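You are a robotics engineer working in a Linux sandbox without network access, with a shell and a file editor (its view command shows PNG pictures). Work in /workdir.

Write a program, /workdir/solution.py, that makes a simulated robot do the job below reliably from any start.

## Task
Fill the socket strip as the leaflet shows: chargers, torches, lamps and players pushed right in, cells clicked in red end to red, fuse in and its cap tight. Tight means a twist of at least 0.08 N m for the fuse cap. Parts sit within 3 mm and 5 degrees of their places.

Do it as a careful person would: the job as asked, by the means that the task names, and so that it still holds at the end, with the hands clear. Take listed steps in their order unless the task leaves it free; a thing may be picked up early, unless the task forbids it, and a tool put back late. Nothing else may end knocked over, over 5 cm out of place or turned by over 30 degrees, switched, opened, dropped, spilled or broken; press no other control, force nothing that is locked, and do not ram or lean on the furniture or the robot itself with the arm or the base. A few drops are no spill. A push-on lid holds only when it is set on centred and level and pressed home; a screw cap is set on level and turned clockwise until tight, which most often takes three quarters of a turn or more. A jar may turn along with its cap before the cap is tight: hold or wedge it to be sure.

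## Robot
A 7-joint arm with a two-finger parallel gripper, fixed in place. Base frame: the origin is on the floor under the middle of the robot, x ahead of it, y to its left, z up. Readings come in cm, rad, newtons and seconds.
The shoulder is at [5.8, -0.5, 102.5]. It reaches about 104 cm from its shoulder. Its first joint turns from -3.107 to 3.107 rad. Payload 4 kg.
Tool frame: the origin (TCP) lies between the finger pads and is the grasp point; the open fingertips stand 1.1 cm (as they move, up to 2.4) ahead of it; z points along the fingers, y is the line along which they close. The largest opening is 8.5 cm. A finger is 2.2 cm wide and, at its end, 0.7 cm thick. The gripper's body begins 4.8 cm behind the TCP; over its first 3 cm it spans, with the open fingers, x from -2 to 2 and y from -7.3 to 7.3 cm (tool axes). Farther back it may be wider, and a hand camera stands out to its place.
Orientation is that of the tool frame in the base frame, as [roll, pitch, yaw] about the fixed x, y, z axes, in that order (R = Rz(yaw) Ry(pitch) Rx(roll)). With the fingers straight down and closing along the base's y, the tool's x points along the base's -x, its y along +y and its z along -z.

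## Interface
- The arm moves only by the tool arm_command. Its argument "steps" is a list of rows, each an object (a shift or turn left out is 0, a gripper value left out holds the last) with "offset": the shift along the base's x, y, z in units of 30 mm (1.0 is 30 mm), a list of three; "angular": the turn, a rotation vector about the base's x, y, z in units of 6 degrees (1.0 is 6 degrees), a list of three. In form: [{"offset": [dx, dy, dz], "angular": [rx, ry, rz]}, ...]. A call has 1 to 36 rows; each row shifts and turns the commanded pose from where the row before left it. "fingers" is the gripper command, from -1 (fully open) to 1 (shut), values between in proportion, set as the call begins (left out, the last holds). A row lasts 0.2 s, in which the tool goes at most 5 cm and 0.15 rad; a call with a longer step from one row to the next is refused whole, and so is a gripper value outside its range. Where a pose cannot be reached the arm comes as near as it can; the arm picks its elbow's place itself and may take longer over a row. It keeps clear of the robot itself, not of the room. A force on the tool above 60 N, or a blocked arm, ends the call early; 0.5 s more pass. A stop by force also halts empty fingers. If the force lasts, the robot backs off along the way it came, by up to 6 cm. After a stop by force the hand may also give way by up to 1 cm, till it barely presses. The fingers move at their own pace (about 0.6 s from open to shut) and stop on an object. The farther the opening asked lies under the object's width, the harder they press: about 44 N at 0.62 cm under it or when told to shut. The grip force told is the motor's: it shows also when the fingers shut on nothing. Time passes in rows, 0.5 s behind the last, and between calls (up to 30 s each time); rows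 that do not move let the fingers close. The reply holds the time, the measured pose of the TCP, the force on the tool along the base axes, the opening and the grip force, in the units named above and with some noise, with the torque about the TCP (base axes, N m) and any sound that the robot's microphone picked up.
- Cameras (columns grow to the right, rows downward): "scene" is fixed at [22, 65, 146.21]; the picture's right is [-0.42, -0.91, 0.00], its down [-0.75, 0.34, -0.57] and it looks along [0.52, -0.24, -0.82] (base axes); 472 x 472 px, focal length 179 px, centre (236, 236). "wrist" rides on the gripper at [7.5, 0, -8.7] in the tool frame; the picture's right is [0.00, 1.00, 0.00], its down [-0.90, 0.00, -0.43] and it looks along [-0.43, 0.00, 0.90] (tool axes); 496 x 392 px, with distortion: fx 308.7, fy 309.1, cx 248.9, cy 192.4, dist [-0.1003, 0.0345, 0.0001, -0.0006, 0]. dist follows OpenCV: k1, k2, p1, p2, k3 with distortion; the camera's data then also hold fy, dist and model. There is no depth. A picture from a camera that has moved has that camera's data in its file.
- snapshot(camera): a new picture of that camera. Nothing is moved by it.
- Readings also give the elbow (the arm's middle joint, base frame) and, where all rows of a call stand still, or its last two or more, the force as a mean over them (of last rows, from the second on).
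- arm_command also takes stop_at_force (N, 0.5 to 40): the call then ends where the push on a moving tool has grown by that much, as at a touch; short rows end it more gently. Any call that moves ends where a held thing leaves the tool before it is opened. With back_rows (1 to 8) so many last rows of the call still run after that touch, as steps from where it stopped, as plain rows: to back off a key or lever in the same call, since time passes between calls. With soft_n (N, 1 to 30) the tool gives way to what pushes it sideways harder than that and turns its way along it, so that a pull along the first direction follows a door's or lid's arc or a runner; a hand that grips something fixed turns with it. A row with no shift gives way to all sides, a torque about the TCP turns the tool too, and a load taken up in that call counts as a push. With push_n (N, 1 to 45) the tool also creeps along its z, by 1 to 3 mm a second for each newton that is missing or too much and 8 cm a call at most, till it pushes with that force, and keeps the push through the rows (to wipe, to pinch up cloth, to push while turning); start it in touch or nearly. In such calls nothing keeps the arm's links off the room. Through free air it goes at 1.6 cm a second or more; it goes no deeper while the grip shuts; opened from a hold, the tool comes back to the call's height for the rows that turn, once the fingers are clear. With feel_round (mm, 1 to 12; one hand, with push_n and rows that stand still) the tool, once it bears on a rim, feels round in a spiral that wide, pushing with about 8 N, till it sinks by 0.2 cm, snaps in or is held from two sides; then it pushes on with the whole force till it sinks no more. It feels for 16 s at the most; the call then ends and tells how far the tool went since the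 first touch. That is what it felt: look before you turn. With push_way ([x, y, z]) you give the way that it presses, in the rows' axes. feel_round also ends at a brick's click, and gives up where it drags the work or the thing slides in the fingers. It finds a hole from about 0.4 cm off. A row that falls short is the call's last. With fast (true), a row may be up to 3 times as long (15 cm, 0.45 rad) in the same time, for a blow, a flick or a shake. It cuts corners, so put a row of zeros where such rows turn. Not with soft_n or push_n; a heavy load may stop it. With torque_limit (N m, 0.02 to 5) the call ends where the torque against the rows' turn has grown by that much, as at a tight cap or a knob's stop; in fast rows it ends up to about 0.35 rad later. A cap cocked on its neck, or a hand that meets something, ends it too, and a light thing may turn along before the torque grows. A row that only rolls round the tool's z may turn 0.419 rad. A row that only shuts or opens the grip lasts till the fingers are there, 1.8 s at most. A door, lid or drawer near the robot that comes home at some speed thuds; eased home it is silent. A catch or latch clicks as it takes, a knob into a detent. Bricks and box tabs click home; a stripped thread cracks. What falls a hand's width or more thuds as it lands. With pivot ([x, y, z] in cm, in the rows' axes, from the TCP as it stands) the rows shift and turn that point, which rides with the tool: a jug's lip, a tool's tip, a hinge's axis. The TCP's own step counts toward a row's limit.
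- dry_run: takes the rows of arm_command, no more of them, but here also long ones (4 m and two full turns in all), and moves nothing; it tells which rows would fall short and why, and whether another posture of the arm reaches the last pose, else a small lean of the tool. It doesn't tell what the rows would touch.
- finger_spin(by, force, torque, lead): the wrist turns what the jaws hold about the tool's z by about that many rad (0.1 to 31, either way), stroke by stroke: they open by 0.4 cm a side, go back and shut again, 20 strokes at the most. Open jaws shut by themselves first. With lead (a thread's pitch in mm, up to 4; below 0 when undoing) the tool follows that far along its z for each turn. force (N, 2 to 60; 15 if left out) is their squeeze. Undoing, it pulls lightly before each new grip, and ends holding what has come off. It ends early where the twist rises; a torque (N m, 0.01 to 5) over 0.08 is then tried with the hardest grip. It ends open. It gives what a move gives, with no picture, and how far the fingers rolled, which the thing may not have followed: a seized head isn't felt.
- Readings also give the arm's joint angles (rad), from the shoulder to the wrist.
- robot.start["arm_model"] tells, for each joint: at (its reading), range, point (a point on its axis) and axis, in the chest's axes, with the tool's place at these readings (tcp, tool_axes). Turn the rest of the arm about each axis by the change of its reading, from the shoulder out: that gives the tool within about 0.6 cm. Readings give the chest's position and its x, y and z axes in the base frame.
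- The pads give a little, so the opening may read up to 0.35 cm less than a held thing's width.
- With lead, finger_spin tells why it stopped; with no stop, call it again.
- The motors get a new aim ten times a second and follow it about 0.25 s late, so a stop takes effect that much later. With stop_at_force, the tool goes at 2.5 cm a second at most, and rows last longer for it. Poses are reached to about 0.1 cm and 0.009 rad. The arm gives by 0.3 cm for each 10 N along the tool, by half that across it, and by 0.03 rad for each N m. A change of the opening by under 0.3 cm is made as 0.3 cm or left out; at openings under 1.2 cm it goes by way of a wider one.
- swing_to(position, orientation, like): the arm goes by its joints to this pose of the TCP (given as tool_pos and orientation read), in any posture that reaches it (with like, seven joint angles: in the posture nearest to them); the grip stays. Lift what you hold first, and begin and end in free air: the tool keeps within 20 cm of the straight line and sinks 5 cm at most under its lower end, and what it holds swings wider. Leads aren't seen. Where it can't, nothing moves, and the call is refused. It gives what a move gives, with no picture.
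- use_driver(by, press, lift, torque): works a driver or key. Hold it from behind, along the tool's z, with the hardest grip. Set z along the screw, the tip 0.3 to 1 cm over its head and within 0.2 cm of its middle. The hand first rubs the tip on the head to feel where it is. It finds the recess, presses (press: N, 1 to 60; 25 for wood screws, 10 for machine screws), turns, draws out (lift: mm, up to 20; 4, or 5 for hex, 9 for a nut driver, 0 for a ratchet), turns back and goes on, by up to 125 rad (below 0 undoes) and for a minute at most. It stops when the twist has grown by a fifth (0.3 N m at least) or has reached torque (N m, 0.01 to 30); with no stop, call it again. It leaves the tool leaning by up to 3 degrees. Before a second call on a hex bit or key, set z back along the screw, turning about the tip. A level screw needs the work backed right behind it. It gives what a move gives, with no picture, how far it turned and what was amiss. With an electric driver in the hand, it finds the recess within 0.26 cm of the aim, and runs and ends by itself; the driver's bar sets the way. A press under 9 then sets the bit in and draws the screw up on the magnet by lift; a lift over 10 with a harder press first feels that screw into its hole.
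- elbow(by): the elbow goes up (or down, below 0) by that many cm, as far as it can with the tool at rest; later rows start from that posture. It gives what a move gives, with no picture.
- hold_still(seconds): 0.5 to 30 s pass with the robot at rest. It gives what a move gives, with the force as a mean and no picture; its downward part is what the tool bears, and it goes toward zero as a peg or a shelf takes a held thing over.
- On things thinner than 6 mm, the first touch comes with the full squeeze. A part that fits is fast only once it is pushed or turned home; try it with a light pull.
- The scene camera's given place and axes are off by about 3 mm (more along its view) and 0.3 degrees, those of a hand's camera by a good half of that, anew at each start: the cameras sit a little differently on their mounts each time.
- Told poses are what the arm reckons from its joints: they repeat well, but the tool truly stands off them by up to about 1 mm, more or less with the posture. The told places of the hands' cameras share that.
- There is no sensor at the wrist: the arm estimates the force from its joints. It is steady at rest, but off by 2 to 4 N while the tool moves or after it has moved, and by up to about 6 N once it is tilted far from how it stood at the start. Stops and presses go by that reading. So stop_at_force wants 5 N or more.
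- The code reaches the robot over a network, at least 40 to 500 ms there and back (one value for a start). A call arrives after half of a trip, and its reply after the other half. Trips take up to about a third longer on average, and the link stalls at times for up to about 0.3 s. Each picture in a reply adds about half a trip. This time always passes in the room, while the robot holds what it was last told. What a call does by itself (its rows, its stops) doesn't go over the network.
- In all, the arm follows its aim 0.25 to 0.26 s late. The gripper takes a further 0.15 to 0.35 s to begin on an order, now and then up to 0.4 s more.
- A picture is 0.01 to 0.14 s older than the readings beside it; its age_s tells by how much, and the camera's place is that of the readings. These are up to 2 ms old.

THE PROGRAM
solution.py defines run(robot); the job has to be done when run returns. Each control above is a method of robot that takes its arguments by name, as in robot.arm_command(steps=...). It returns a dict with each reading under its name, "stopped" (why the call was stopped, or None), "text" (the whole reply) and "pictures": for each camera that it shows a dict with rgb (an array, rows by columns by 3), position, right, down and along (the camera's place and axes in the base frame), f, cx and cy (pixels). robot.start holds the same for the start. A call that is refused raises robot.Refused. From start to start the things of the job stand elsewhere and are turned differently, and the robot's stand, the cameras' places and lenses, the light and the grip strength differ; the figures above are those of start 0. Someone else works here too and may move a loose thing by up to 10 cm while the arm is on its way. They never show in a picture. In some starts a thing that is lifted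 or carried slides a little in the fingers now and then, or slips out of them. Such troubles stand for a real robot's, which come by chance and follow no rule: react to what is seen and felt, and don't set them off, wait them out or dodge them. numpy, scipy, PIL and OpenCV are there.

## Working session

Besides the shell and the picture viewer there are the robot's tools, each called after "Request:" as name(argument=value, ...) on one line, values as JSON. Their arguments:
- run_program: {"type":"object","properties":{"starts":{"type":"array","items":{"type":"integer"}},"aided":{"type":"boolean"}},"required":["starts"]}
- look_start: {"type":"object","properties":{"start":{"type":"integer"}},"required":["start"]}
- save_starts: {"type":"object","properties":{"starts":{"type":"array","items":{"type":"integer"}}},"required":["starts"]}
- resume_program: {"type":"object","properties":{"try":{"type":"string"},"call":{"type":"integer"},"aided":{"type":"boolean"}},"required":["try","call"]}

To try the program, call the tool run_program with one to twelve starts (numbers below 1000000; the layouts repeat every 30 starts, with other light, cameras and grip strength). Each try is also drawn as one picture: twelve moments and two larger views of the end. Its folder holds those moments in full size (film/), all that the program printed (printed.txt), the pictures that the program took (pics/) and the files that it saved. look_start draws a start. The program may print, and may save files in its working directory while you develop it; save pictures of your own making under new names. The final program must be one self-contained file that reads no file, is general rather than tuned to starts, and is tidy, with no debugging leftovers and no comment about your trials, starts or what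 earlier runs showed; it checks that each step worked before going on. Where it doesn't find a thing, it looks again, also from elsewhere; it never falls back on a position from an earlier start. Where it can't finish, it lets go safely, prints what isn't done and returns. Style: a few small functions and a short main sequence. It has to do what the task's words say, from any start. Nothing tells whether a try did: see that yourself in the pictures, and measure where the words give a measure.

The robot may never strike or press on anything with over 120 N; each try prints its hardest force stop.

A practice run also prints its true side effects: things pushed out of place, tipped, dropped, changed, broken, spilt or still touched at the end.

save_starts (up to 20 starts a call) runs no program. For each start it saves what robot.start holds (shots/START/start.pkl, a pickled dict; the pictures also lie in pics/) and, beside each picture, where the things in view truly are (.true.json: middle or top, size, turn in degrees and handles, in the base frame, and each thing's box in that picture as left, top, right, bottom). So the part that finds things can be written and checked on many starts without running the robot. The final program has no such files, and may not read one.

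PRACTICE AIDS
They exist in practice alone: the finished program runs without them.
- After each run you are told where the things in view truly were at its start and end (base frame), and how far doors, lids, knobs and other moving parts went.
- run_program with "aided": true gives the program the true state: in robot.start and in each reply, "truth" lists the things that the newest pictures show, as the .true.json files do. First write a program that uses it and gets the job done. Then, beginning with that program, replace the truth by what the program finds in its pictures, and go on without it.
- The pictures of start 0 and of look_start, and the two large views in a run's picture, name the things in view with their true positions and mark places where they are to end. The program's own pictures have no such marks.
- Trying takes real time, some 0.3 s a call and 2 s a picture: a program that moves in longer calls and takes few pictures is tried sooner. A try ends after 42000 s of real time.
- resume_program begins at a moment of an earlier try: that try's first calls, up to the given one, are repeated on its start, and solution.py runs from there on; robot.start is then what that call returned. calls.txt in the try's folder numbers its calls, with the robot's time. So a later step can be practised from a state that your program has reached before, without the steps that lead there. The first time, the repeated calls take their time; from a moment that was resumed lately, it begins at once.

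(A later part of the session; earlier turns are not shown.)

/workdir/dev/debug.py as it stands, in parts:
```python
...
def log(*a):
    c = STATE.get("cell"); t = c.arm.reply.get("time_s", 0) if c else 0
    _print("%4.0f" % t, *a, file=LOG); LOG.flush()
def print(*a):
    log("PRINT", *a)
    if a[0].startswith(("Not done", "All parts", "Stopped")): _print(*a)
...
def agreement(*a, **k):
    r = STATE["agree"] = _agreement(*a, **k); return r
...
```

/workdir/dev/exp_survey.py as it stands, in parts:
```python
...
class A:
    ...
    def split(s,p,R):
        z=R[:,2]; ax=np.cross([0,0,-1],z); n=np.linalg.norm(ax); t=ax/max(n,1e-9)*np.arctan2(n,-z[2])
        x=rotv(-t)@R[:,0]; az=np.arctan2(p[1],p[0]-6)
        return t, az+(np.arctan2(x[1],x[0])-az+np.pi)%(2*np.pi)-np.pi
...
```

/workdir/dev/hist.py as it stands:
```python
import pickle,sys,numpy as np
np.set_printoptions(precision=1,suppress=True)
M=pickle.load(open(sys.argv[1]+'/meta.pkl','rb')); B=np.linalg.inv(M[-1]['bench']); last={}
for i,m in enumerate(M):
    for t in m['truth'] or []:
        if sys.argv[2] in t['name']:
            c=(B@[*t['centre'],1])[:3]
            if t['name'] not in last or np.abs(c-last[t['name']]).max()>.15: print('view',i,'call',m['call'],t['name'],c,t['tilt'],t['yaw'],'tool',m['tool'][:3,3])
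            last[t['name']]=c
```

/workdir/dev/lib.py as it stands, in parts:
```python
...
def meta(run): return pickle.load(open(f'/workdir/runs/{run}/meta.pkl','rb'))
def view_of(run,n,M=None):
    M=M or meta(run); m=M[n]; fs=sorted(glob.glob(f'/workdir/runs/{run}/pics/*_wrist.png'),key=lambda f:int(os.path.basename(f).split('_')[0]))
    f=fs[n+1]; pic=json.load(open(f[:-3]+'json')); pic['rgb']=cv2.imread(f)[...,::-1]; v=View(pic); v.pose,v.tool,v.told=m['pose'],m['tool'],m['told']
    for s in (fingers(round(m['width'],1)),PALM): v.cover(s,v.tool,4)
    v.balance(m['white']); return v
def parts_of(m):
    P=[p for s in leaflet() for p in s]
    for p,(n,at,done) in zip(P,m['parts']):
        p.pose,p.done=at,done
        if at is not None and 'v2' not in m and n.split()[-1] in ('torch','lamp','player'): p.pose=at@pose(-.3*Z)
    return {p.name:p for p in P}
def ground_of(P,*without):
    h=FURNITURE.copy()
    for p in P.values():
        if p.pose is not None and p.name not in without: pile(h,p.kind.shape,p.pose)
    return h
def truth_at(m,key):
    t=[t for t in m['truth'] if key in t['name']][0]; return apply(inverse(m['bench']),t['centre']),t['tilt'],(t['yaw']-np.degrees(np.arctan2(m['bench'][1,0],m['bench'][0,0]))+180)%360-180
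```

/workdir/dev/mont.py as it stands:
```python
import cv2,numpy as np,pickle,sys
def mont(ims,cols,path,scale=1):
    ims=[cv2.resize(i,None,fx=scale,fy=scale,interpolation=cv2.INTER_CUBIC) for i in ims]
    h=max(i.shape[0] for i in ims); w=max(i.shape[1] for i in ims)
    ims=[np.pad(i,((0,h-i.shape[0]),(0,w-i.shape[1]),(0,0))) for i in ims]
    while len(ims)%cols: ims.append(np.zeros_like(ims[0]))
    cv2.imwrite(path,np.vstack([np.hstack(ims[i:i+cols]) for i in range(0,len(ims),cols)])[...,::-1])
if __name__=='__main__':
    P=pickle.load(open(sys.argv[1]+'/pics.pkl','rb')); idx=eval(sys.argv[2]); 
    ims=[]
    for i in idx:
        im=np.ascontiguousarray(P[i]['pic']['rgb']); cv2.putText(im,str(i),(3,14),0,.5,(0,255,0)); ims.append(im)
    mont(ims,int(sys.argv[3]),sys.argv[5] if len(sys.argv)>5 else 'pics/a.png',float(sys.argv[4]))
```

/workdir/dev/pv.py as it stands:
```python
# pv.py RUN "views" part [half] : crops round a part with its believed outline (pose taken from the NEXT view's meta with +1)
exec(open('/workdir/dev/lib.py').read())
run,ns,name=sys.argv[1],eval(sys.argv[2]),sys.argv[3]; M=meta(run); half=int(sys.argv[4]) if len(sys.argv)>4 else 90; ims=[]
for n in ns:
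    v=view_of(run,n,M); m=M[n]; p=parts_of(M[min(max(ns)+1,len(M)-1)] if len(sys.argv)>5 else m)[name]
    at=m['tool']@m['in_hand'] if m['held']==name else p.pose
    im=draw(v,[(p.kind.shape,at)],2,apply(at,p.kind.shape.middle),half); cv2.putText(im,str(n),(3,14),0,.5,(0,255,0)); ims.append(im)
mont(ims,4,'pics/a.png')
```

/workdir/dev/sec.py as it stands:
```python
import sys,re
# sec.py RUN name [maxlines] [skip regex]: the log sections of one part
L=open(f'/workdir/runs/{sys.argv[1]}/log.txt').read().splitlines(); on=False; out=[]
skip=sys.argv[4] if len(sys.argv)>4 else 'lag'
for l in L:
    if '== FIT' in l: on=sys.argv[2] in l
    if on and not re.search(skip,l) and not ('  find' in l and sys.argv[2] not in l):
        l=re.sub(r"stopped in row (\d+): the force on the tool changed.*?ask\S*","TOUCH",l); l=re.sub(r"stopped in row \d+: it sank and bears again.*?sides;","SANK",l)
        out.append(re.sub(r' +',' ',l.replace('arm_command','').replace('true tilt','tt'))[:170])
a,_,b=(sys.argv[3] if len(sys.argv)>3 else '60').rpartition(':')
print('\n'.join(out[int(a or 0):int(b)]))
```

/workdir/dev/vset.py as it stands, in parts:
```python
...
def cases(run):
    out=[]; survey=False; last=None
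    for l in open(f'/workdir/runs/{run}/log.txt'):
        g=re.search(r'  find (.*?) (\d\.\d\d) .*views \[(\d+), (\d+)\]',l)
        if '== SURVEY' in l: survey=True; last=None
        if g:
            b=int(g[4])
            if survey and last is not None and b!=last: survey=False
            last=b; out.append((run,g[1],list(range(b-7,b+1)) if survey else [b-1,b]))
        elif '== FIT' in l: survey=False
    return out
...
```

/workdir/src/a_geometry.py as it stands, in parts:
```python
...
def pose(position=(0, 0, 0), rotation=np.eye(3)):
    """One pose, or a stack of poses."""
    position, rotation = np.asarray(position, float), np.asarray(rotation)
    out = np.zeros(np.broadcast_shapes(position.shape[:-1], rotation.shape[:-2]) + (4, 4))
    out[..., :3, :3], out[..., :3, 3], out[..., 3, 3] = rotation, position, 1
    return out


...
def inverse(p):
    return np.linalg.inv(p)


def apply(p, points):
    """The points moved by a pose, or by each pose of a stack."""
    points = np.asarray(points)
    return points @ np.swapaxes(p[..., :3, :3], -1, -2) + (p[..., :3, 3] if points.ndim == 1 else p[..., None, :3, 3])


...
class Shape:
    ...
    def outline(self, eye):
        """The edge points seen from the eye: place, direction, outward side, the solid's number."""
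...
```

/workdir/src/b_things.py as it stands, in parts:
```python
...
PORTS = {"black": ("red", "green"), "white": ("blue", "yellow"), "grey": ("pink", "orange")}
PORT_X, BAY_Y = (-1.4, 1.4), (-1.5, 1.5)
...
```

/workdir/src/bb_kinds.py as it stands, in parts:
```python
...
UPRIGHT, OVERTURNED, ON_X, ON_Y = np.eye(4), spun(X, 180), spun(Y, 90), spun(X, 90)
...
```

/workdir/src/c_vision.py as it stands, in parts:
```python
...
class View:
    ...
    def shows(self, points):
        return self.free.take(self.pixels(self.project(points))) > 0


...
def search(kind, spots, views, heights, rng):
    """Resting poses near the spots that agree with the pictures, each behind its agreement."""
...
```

```bash
cd /workdir && python dev/sec.py 023_start6 "cell" 0:70 "lag|SURVEY|in_view|hold|lower True|#[0-9]* arm" | sed 's/ J \[.*//' | cut -c1-130; grep "glimpse cell" runs/023_start6/log.txt | tail -8 | cut -c1-100
```

```text
1372 == FIT cell 1 #723 view 151
1378 find cell 1 0.87 at [ 9.36 -6.2 1.84] tilt 91 err [-0.04 0.11 -0.06] tt 8 views [152, 153]
1378 plan [ 9.37 -6.2 4.09] lean 1 slant 0 yaw -0 w 1.4 askew 0 -> goal 0.4s
1397 put [-5.23 10.42 9.63] lean 15 slant -15 yaw 0
1402 lower False off [-0.09 0.02 0.54] 0.4 F 3.3
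1406 press 10.07/8 9.70/8 end 9.68/3 snap
1411 == FIT cell 2 #746 view 157
1419 find cell 2 0.89 at [18. -6.38 1.89] tilt 91 err [ 0.11 0.06 -0.01] tt 8 views [158, 159]
1419 plan [17.98 -6.38 4.14] lean 1 slant 0 yaw 0 w 1.4 askew 0 -> goal 0.4s
1434 PRINT cell 2: the arm was stopped on its way (stopped in row 12: the held thing left the tool; the commanded pose is now the 
1434 PRINT cell 2: it slipped out of the fingers
1439 == FIT cell 3 #762 view 161
1465 glimpse green lamp 0.69 at [-28.62 -8.53 4.73] tilt 1 err [-0.06 0.15 0.03] tt 0 views [168, 169]
1465 glimpse orange lamp 0.76 at [-18.25 -14.91 0.9 ] tilt 91 err [-0.15 -0.03 -0.1 ] tt 90 views [168, 169]
1465 glimpse red torch 0.86 at [-14.04 -12.98 0.73] tilt 84 err [ 0.03 0.13 -0.08] tt 85 views [168, 169]
1465 glimpse yellow torch 0.85 at [-20.46 -15.15 0.6 ] tilt 89 err [-0.03 0.09 0. ] tt 90 views [168, 169]
1465 glimpse blue player 0.66 at [-8.63 -8.54 3.89] tilt 0 err [-0.01 0.12 -0.01] tt 0 views [168, 169]
1465 glimpse pink player 0.75 at [-3.63 -8.51 3.93] tilt 0 err [-0.09 0.14 0.03] tt 0 views [168, 169]
1465 glimpse cell 3 0.88 at [ 9.45 -10.81 1.77] tilt 92 err [ 0.11 0.09 -0.13] tt 8 views [168, 169]
1465 glimpse cell 4 0.86 at [14.48 0.53 1.21] tilt 90 err [0.06 0.11 0.01] tt 58 views [168, 169]
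1465 glimpse cell 2 0.85 at [ 17.89 -10.55 1.8 ] tilt 91 err [-0.07 0.2 -0.1 ] tt 8 views [168, 169]
1481 find cell 3 0.84 at [ 9.48 -10.75 1.84] tilt 91 err [ 0.15 0.15 -0.06] tt 8 views [170, 171]
1481 plan [ 9.45 -10.75 4.09] lean 1 slant 0 yaw 0 w 1.4 askew 0 -> goal 0.3s
1503 put [-5.23 8. 9.75] lean 0 slant 0 yaw 180
1508 lower False off [-0.04 0.04 1.1 ] 0.1 F 2.0
1511 tap [-4.98 8. ] z 10.87 F 8.8
1514 tap [-5.48 8. ] z 10.41 F 1.0
1517 tap [-5.23 8. ] z 10.88 F 6.6
1520 tap [-5.48 8. ] z 10.45 F -0.8
1524 press 10.26/4 9.80/6 end 9.80/-2 snap
1530 == FIT cell 4 #811 view 175
1537 find cell 4 0.88 at [14.43 0.58 1.21] tilt 90 err [0.01 0.16 0.01] tt 58 views [176, 177]
1537 plan [14.44 0.28 2.82] lean 0 slant 0 yaw 92 w 4.9 askew 0 -> [ 17.85 -6.35 1.87 0. -90. 0. ] 0.8s
1554 put [17.85 -6.61 3.53] lean 0 slant -0 yaw 90
1563 == FIT cell 4 #830 view 180
1568 find cell 4 0.85 at [17.91 -6.31 1.89] tilt 90 err [ 0.1 0.2 -0.01] tt 58 views [181, 182]
1568 plan [17.91 -6.31 4.26] lean 0 slant 0 yaw 0 w 1.4 askew 0 -> goal 0.4s
1591 put [11.13 7.39 9.74] lean 15 slant 15 yaw 180
1610 press 9.87/9 9.86/15 9.84/21 9.84/23 9.82/27 9.53/26 9.53/29 9.52/31 9.52/35 9.52/37 end 9.54/0 
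1610 PRINT cell 4: it did not click in
1613 put [11.13 7.39 9.74] lean 15 slant 15 yaw 180
1631 press 9.56/2 9.54/7 9.54/13 9.54/19 9.54/25 9.54/28 9.54/31 9.54/34 9.53/37 end 9.55/-1 
1631 PRINT cell 4: it did not click in
1634 put [11.13 10.39 9.74] lean 15 slant 15 yaw 180
1643 press 9.84/6 9.54/9 end 9.55/0 snap
1648 == FIT cell 2 #885 view 188
1656 find cell 2 0.84 at [ 17.87 -10.54 1.88] tilt 90 err [-0.09 0.21 -0.02] tt 8 views [189, 190]
1656 plan [ 17.86 -10.54 4.26] lean 0 slant 0 yaw 0 w 1.4 askew 0 -> goal 0.4s
1675 put [11.18 7.4 9.72] lean 15 slant -15 yaw 0
1681 lower False off [-0.11 -0. 0.61] 0.4 F 1.1
1685 press 10.31/6 9.86/7 end 9.81/2 snap
 800   glimpse cell 4 0.86 at [ 17.92 -10.59   1.81] tilt 90 err [-0.05  0.17 -0.09] true tilt 8 vie
1312   glimpse cell 1 0.91 at [ 9.37 -6.19  1.82] tilt 91 err [-0.03  0.11 -0.08] true tilt 8 views 
1312   glimpse cell 2 0.91 at [17.99 -6.34  1.82] tilt 90 err [ 0.1   0.1  -0.08] true tilt 8 views 
1312   glimpse cell 3 0.90 at [  9.46 -10.81   1.78] tilt 92 err [ 0.12  0.09 -0.12] true tilt 8 vie
1312   glimpse cell 4 0.85 at [ 17.91 -10.57   1.81] tilt 90 err [-0.05  0.18 -0.09] true tilt 8 vie
1465   glimpse cell 3 0.88 at [  9.45 -10.81   1.77] tilt 92 err [ 0.11  0.09 -0.13] true tilt 8 vie
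1465   glimpse cell 4 0.86 at [14.48  0.53  1.21] tilt 90 err [0.06 0.11 0.01] true tilt 58 views [1
1465   glimpse cell 2 0.85 at [ 17.89 -10.55   1.8 ] tilt 91 err [-0.07  0.2  -0.1 ] true tilt 8 vie
```

```bash
cd /workdir
cat > dev/t6.py <<'E'
exec(open('/workdir/dev/lib.py').read())
import re,collections
pos=collections.defaultdict(list); neg=collections.defaultdict(list); rng=np.random.default_rng(0)
for run in ('023_start2','023_start6','023_start8','023_start9'):
    M=meta(run); L=open(f'runs/{run}/log.txt').read().splitlines(); last={}
    for l in L:
        g=re.search(r'in_view (\d\.\d\d) (.*?) at .* view (\d+)',l)
        if not g: continue
        name,n=g[2],int(g[3]); P=parts_of(M[n]); p=P[name]; goal=any(np.allclose(p.pose,a) for a,_ in p.goals); key=(re.sub(r' \d','',name).split()[-1] if 'white' not in name else name,goal)
        pos[key].append(float(g[1]))
        # negative: the same pose in the first pictures after the part has been taken away / before it was put
        gr=ground_of(P,name); mid=apply(p.pose,p.kind.shape.middle); c=[]
        for k in (range(n+2,len(M)) if not goal else range(7,n-1)):
            q=parts_of(M[k])[name]
            if q.pose is None or M[k]['held'] or np.linalg.norm(q.middle-mid)<6 or (goal and 'cell' in name): continue
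            if np.linalg.norm(M[k]['pose'][:3,3]-mid)<26: c.append(k)
        for k in c[:3]:
            v=view_of(run,k,M)
            if v.shows(mid): neg[key].append(agreement(p.kind.shape,p.pose[None],[v],.2,ground_of(parts_of(M[k]),name))[0])
for k in sorted(pos): print(k,'pos',np.sort(pos[k])[:5],'neg',np.sort(neg[k])[::-1][:5])
E
python dev/t6.py
```

```text
('cap', False) pos [0.66 0.67 0.69 0.69 0.71] neg [0.2  0.2  0.2  0.11 0.05]
('cap', True) pos [0.65 0.66 0.68 0.72] neg [0.26 0.26 0.25 0.25]
('cell', False) pos [0.61 0.61 0.62 0.63 0.63] neg [0.26 0.25 0.25 0.25 0.23]
('cell', True) pos [0.6  0.62 0.65 0.65 0.65] neg []
('charger', False) pos [0.48 0.55 0.59 0.61 0.63] neg [0.2  0.19 0.18 0.17 0.17]
('charger', True) pos [0.61 0.62 0.62 0.62 0.63] neg [0.15 0.14 0.13 0.11 0.11]
('fuse', False) pos [0.58 0.58 0.59 0.61] neg [0.33 0.29 0.28 0.24 0.21]
('fuse', True) pos [0.38 0.39 0.42 0.53] neg []
('lamp', False) pos [0.42 0.46 0.46 0.49 0.49] neg [0.18 0.16 0.15 0.14 0.14]
('lamp', True) pos [0.26 0.31 0.38 0.45 0.52] neg [0.15 0.15 0.09 0.09]
('player', False) pos [0.57 0.58 0.62 0.63 0.65] neg [0.2  0.18 0.17 0.16 0.15]
('player', True) pos [0.61 0.61 0.63 0.66 0.66] neg [0.19 0.19 0.04]
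('torch', False) pos [0.47 0.52 0.54 0.55 0.57] neg [0.17 0.17 0.16 0.15 0.13]
('torch', True) pos [0.46 0.46 0.51 0.53 0.61] neg [0.19 0.12 0.11 0.11 0.11]
('white charger', False) pos [0.51 0.51 0.55 0.66 0.67] neg [0.23 0.2  0.17 0.17 0.16]
('white charger', True) pos [0.64 0.66 0.69 0.71] neg [0.21 0.21 0.2  0.16 0.15]
```

```bash
cd /workdir && grep -nE "in_view 0\.[23]" runs/023_*/log.txt | cut -c1-160; grep -A16 "in_view 0.26" runs/023_*/log.txt | sed 's/  */ /g; s/ J \[.*//; s/.*log.txt-//' | cut -c1-150
```

```text
runs/023_start2/log.txt:65: 228   in_view 0.38 fuse at [-22.33   9.5    4.4 ] tilt 0 err [-0.08  0.04  0.  ] true tilt 0 view 21
runs/023_start2/log.txt:298:1166   in_view 0.26 green lamp at [-12.03   9.5   10.75] tilt 0 err [-0.25  0.03 -0.05] true tilt 1 view 122
runs/023_start8/log.txt:31: 112   in_view 0.39 fuse at [-22.33   9.5    4.4 ] tilt 0 err [ 0.03 -0.04  0.  ] true tilt 0 view 20
runs/023_start8/log.txt:256:1022   in_view 0.38 orange lamp at [20.77  9.5  10.75] tilt 0 err [-0.15 -0.09 -0.05] true tilt 0 view 120
runs/023_start9/log.txt:236: 925   in_view 0.31 orange lamp at [20.77  9.5  10.75] tilt 0 err [ 0.05 -0.05 -0.05] true tilt 2 view 110
runs/023_start2/log.txt:1166 in_view 0.26 green lamp at [-12.03 9.5 10.75] tilt 0 err [-0.25 0.03 -0.05] true tilt 1 view 122
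1166 == FIT green lamp #621 view 122
1172 find green lamp 0.63 at [-11.87 9.5 10.75] tilt 1 err [-0.09 0.03 -0.05] true tilt 1 views [123, 124]
1172 plan [-10.95 9.52 12.18] lean 11 slant 0 yaw 0 w 2.0 askew 0 -> goal 0.1s
1181 in_view 0.62 green lamp at [-11.87 9.5 10.75] tilt 1 err [-0.09 0.03 -0.05] true tilt 1 view 125
1188 lower True off [-0.03 0.03 -0.03] 0.3 F -1.6
1190 #633 arm_command z 14.63 F [1.3, -2.4, -3.4] Tz 0.09 w 2.01 {'heard': 'pop'}
1192 hold 0.38 best 0.38 at -0.1 w 2.01 at [-11.85 9.55 13.21] tilt 1 err [-0.06 0.08 0.01] true tilt 1 view 126
1194 hold 0.45 best 0.45 at -0.1 w 2.01 at [-12.03 9.53 18.2 ] tilt 0 err [-0.04 -0.01 0.01] true tilt 0 view 127
1194 put [-11.2 9.5 12.17] lean 10 slant 0 yaw -0
1201 lower False off [0.05 0.04 0.79] 0.2 F 0.8
1204 tap [-11.45 9.5 ] z 13.05 F 5.8
1207 tap [-10.95 9.5 ] z 12.86 F 3.8
1210 tap [-11.2 9.5] z 12.88 F 1.6
1213 #647 arm_command z 12.12 F [-4.1, 0.4, 13.6] Tz 0.22 w 2.01 {'heard': 'snap'}
1215 press 12.83/8 12.79/14 12.12/14 end 12.13/-2 snap
1220 in_view 0.62 green lamp at [-12.03 9.5 10.75] tilt 0 err [-0.04 -0.04 -0.05] true tilt 2 view 128
```

```bash
cd /workdir && cat > dev/endpos.py <<'E'
# endpos.py RUN... : true end places of the gadgets and cells against their chargers (aided runs)
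exec(open('/workdir/dev/lib.py').read())
for run in sys.argv[1:]:
    m=meta(run)[-1]; B=inverse(m['bench']); T={t['name'].split()[0]:t for t in m['truth']}; s=''
    for host,pair in PORTS.items():
        for c,x in zip(pair,PORT_X):
            d=apply(B,T[c]['centre'])-apply(B,T[host]['centre'])-[x,0,0]; s+=' %s(%.2f,%.2f,%.1f t%d)'%(c[:3],*d,T[c]['tilt'])
    print(run,s)
E
python dev/endpos.py 023_start{2,6,8,9}; grep -h -B1 -A3 "lower False" runs/023_start{8,9}/log.txt | grep -E "press|tap|lower False" | sed 's/  */ /g; s/ J \[.*//' | cut -c1-130 | head -70
```

```text
023_start2  red(0.06,-0.07,5.5 t1) gre(-0.06,0.07,6.1 t2) blu(0.06,0.07,5.3 t0) yel(0.01,0.00,5.5 t1) pin(-0.01,0.00,5.3 t0) ora(0.01,0.00,6.1 t1)
023_start6  red(-0.01,-0.00,5.5 t0) gre(-0.06,0.07,6.1 t0) blu(-0.23,0.07,5.3 t5) yel(0.01,0.00,5.5 t1) pin(0.06,0.07,5.3 t1) ora(14.10,-15.33,-3.7 t90)
023_start8  red(-0.01,-0.00,5.5 t1) gre(-0.13,0.00,6.1 t2) blu(-0.01,-0.00,5.3 t0) yel(-0.06,-0.07,5.5 t0) pin(-0.01,-0.00,5.3 t0) ora(0.01,0.00,6.1 t0)
023_start9  red(0.06,0.07,5.5 t0) gre(0.01,0.00,6.1 t1) blu(0.06,0.07,5.3 t0) yel(0.16,0.00,5.5 t2) pin(0.06,0.07,5.3 t0) ora(-0.06,0.07,6.1 t2)
 351 lower False off [0.03 0.03 1.3 ] 0.3 F 1.2
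 358 press 8.16/7 7.81/10 7.54/14 7.39/19 6.97/20 end 6.97/4 snap
 395 lower False off [0.05 0.02 2.24] 0.6 F 0.8
 398 tap [-5.5 9.5] z 8.84 F 2.4
 400 tap [-5. 9.5] z 9.25 F 6.8
 403 tap [-5.25 9.5 ] z 9.23 F 7.8
 452 lower False off [0.1 0.02 1.49] 0.3 F -3.5
 464 press 8.49/2 8.25/7 8.01/12 7.88/16 7.59/19 7.51/25 7.43/31 6.95/35 end 6.95/-3 snap
 497 lower False off [-0.02 0.03 1.15] 0.0 F -0.3
 504 press 7.76/6 7.52/8 7.20/12 7.04/18 6.66/20 end 6.65/2 snap
 536 lower False off [0.12 0.07 1.35] 0.4 F 1.6
 545 press 8.26/7 8.09/12 7.87/16 7.53/17 7.42/24 6.91/26 end 6.90/4 snap
 580 lower False off [-0.14 0.02 0.51] 0.4 F 0.9
 583 press 10.05/7 9.65/8 end 9.64/-0 snap
 619 lower False off [-0.1 0.01 0.55] 0.3 F 0.8
 622 press 10.04/6 9.68/7 end 9.68/0 snap
 658 lower False off [-0.11 0.02 0.64] 0.2 F 1.6
 661 press 10.21/7 9.86/8 end 9.86/0 snap
 695 lower False off [-0.08 0.03 0.47] 0.2 F 1.6
 698 press 10.18/5 9.85/9 end 9.85/3 snap
 734 lower False off [0.09 0.07 0.85] 0.4 F 2.6
 737 tap [1.6 9.5] z 12.94 F 6.4
 740 tap [1.1 9.5] z 13.17 F 9.7
 742 tap [1.35 9.5 ] z 13.18 F 10.9
 836 lower False off [-0.06 0.07 0.88] 0.2 F -0.3
 839 tap [-12.71 9.5 ] z 13.20 F 8.5
 841 tap [-13.21 9.5 ] z 13.03 F 7.4
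 844 tap [-12.96 9.5 ] z 13.23 F 8.8
 892 lower False off [0.1 0.05 0.8 ] 0.4 F 1.8
 895 tap [-11.35 9.5 ] z 13.07 F 9.9
 898 tap [-10.85 9.5 ] z 12.99 F 7.5
 901 tap [-11.1 9.5] z 12.91 F 6.2
 939 lower False off [0.06 0.07 0.77] 0.1 F 1.3
 942 tap [17.76 9.5 ] z 13.19 F 10.0
 945 tap [18.26 9.5 ] z 12.95 F 8.0
 948 tap [18.01 9.5 ] z 13.00 F 6.1
1000 lower False off [ 0.12 -0. 0.87] 0.4 F 2.3
1003 tap [21.1 9.5] z 13.06 F 5.7
1006 tap [20.6 9.5] z 13.23 F 7.3
1008 tap [20.85 9.5 ] z 13.22 F 8.1
1058 lower False off [0.07 0.05 0.78] 0.3 F 2.4
1061 tap [5.03 9.5 ] z 13.07 F 8.0
1064 tap [5.53 9.5 ] z 12.88 F 6.2
1067 tap [5.28 9.5 ] z 12.92 F 5.2
 302 lower False off [ 0.03 -0.03 1.23] 0.5 F -0.6
 310 press 8.05/6 7.83/10 7.50/13 7.36/19 6.91/17 end 6.92/-0 snap
 348 lower False off [-0.04 -0.01 1.02] 0.3 F 0.2
 355 press 8.01/7 7.82/11 7.56/14 7.41/20 6.96/21 end 6.95/0 snap
 391 lower False off [ 0.08 -0.01 1.99] 0.2 F -0.9
 394 tap [3.21 9.5 ] z 8.63 F 3.6
 397 tap [2.71 9.5 ] z 9.24 F 11.1
 400 tap [2.96 9.5 ] z 9.22 F 9.6
 448 lower False off [-0.01 -0.03 1.45] 0.2 F -1.4
 458 press 8.02/5 7.80/9 7.56/12 7.24/13 7.15/19 7.04/24 6.64/27 end 6.64/-3 snap
 492 lower False off [ 0.09 -0.02 0.96] 0.6 F 2.6
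 498 press 7.87/9 7.61/12 7.46/16 7.05/17 end 7.05/2 snap
 534 lower False off [-0.17 -0.03 0.55] 0.5 F 1.2
 538 press 10.11/8 9.61/9 end 9.61/3 snap
 574 lower False off [-0.01 0.03 0.44] 0.3 F 2.2
 577 press 10.02/7 9.59/8 end 9.59/2 snap
 610 lower False off [-0.06 0.01 0.43] 0.2 F 1.3
 613 press 10.11/8 9.73/9 end 9.73/2 snap
 649 lower False off [-0.09 0.07 1.01] 0.2 F 0.0
 652 tap [11.39 8. ] z 10.88 F 9.0
 655 tap [10.89 8. ] z 10.35 F 1.9
 658 tap [11.14 8. ] z 10.85 F 7.1
 696 lower False off [0.02 0.05 0.85] 0.2 F 3.2
 698 tap [1.79 9.5 ] z 13.08 F 6.7
 701 tap [1.29 9.5 ] z 13.28 F 10.1
 704 tap [1.54 9.5 ] z 13.11 F 6.2
```

```bash
cd /workdir && python dev/hist.py runs/023_start6 "blue" | tail -4; cat > dev/bias.py <<'E'
# goal error minus in-hand error by kind (aided runs): mean != 0 means that the goal is modelled wrongly
import sys,re,collections,numpy as np
np.set_printoptions(precision=2,suppress=True,linewidth=170)
D=collections.defaultdict(list)
for run in sys.argv[1:]:
    h=None
    for l in open(f'/workdir/runs/{run}/log.txt'):
        g=re.search(r'err \[(.*?)\]',l); e=g and np.array(g[1].split(),float)
        if '== FIT' in l: h=None
        if ' hold ' in l and g: h=e
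        g2=re.search(r'in_view \S+ (.*?) at',l)
        if g2 and h is not None and g:
            n=g2[1]; k='cell' if 'cell' in n else 'usbch' if re.search('(black|white|grey) charger',n) else 'cellch' if 'charger' in n else n.split()[-1]
            D[k].append(e-h)
for k,v in D.items(): v=np.array(v); print(k,len(v),'median',np.median(v,0),'sd',v.std(0),'u',np.sort(v[:,0]))
E
python dev/bias.py 023_start{2,6,8,9}
```

```text
view 0 call 2 blue usb player [-8.6 -8.7  3.9] 0 -45.0 tool [ 0.  -6.  34.9]
view 198 call 921 blue usb player [-8.5 -8.7  6.5] 0 -45.0 tool [-8.5 -8.9  9.3]
view 199 call 923 blue usb player [ 1.6  9.4 12.3] 1 -45.0 tool [ 1.6  9.1 15.2]
view 200 call 941 blue usb player [ 1.6  9.4 10. ] 0 -45.0 tool [ 1.6  9.1 17.2]
fuse 4 median [0.02 0.02 0.01] sd [0.05 0.07 0.04] u [-0.08  0.01  0.03  0.04]
cap 4 median [ 0.04 -0.02  0.27] sd [0.04 0.03 0.08] u [0.01 0.04 0.05 0.11]
usbch 12 median [-0.07 -0.03 -0.1 ] sd [0.04 0.07 0.04] u [-0.17 -0.09 -0.07 -0.07 -0.07 -0.07 -0.06 -0.06 -0.05 -0.05 -0.01  0.01]
cellch 8 median [ 0.01 -0.06 -0.06] sd [0.05 0.05 0.2 ] u [-0.08 -0.04 -0.03 -0.01  0.04  0.04  0.05  0.07]
cell 16 median [ 0.11 -0.04 -0.1 ] sd [0.08 0.04 0.09] u [-0.05 -0.01  0.02  0.04  0.05  0.07  0.08  0.1   0.11  0.11  0.15  0.19  0.19  0.2   0.21  0.23]
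player 8 median [-0.06 -0.02 -0.09] sd [0.08 0.03 0.03] u [-0.19 -0.17 -0.14 -0.1  -0.02  0.    0.03  0.03]
torch 8 median [-0.06  0.02 -0.07] sd [0.15 0.08 0.06] u [-0.36 -0.13 -0.09 -0.06 -0.06 -0.01  0.1   0.2 ]
lamp 8 median [-0.02 -0.03 -0.06] sd [0.09 0.02 0.04] u [-0.23 -0.14 -0.06 -0.04 -0.01  0.    0.02  0.05]
```

```bash
cd /workdir && cat > dev/t6.py <<'E'
exec(open('/workdir/dev/lib.py').read())
for run,key in (('023_start6','blue'),('023_start9','yellow'),('023_start8','green'),('023_start2','red'),('023_start9','blue')):
    M=meta(run); last=None; print(run,key,end=': ')
    for n,m in enumerate(M):
        if not any(key in t['name'] for t in m['truth'] or []): continue
        c,t,y=truth_at(m,key)
        if c[2]>9 and c[2]<11 and c[1]>9 and (last is None or t!=last[1] or abs(c-last[0]).max()>.09): print(n,c,t,end=' | '); last=c,t
    print()
E
python dev/t6.py;  awk '$1>=2184 && $1<2217' runs/023_start6/log.txt | sed 's/  */ /g; s/ J \[.*//; s/true tilt/tt/' | cut -c1-150; python dev/pv.py 023_start6 "[257,258]" "yellow torch" 150
```

```text
023_start6 blue: 200 [ 1.61  9.39 10.  ] 0 | 258 [ 1.47  9.39 10.  ] 5 | 
023_start9 yellow: 121 [ 4.52  9.47 10.2 ] 2 | 
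023_start8 green: 108 [-12.03   9.55  10.8 ] 2 | 
023_start2 red: 116 [-14.82   9.54  10.2 ] 1 | 126 [-14.82   9.39  10.2 ] 1 | 128 [-14.68   9.39  10.2 ] 1 | 
023_start9 blue: 86 [ 1.55  9.47 10.  ] 0 | 
2184 hold 0.53 best 0.53 at 0.0 w 2.07 at [ 4.46 9.51 12.62] tilt 0 err [-0.05 0.05 0.02] tt 1 view 257
2184 put [ 4.37 9.16 15. ] lean 10 slant 0 yaw 90
2189 lower False off [-0. 0.08 0.81] 0.2 F 2.0
2192 tap [4.37 8.91] z 15.77 F 6.5
2195 tap [4.37 9.41] z 15.86 F 6.5
2198 tap [4.37 9.16] z 15.78 F 5.3
2201 tap [4.17 9.28] z 15.84 F 5.8
2204 tap [4.37 8.91] z 15.77 F 4.6
2209 #1216 arm_command z 14.83 F [-0.7, -1.5, 22.3] Tz 0.3 w 2.07 {'heard': 'snap'}
2212 press 15.65/10 15.50/12 15.44/17 15.36/21 14.83/22 end 14.85/0 snap
2216 in_view 0.46 yellow torch at [ 4.37 9.5 10.15] tilt 0 err [-0.14 0.18 -0.05] tt 1 view 258
2216 == FIT orange lamp #1221 view 258
```

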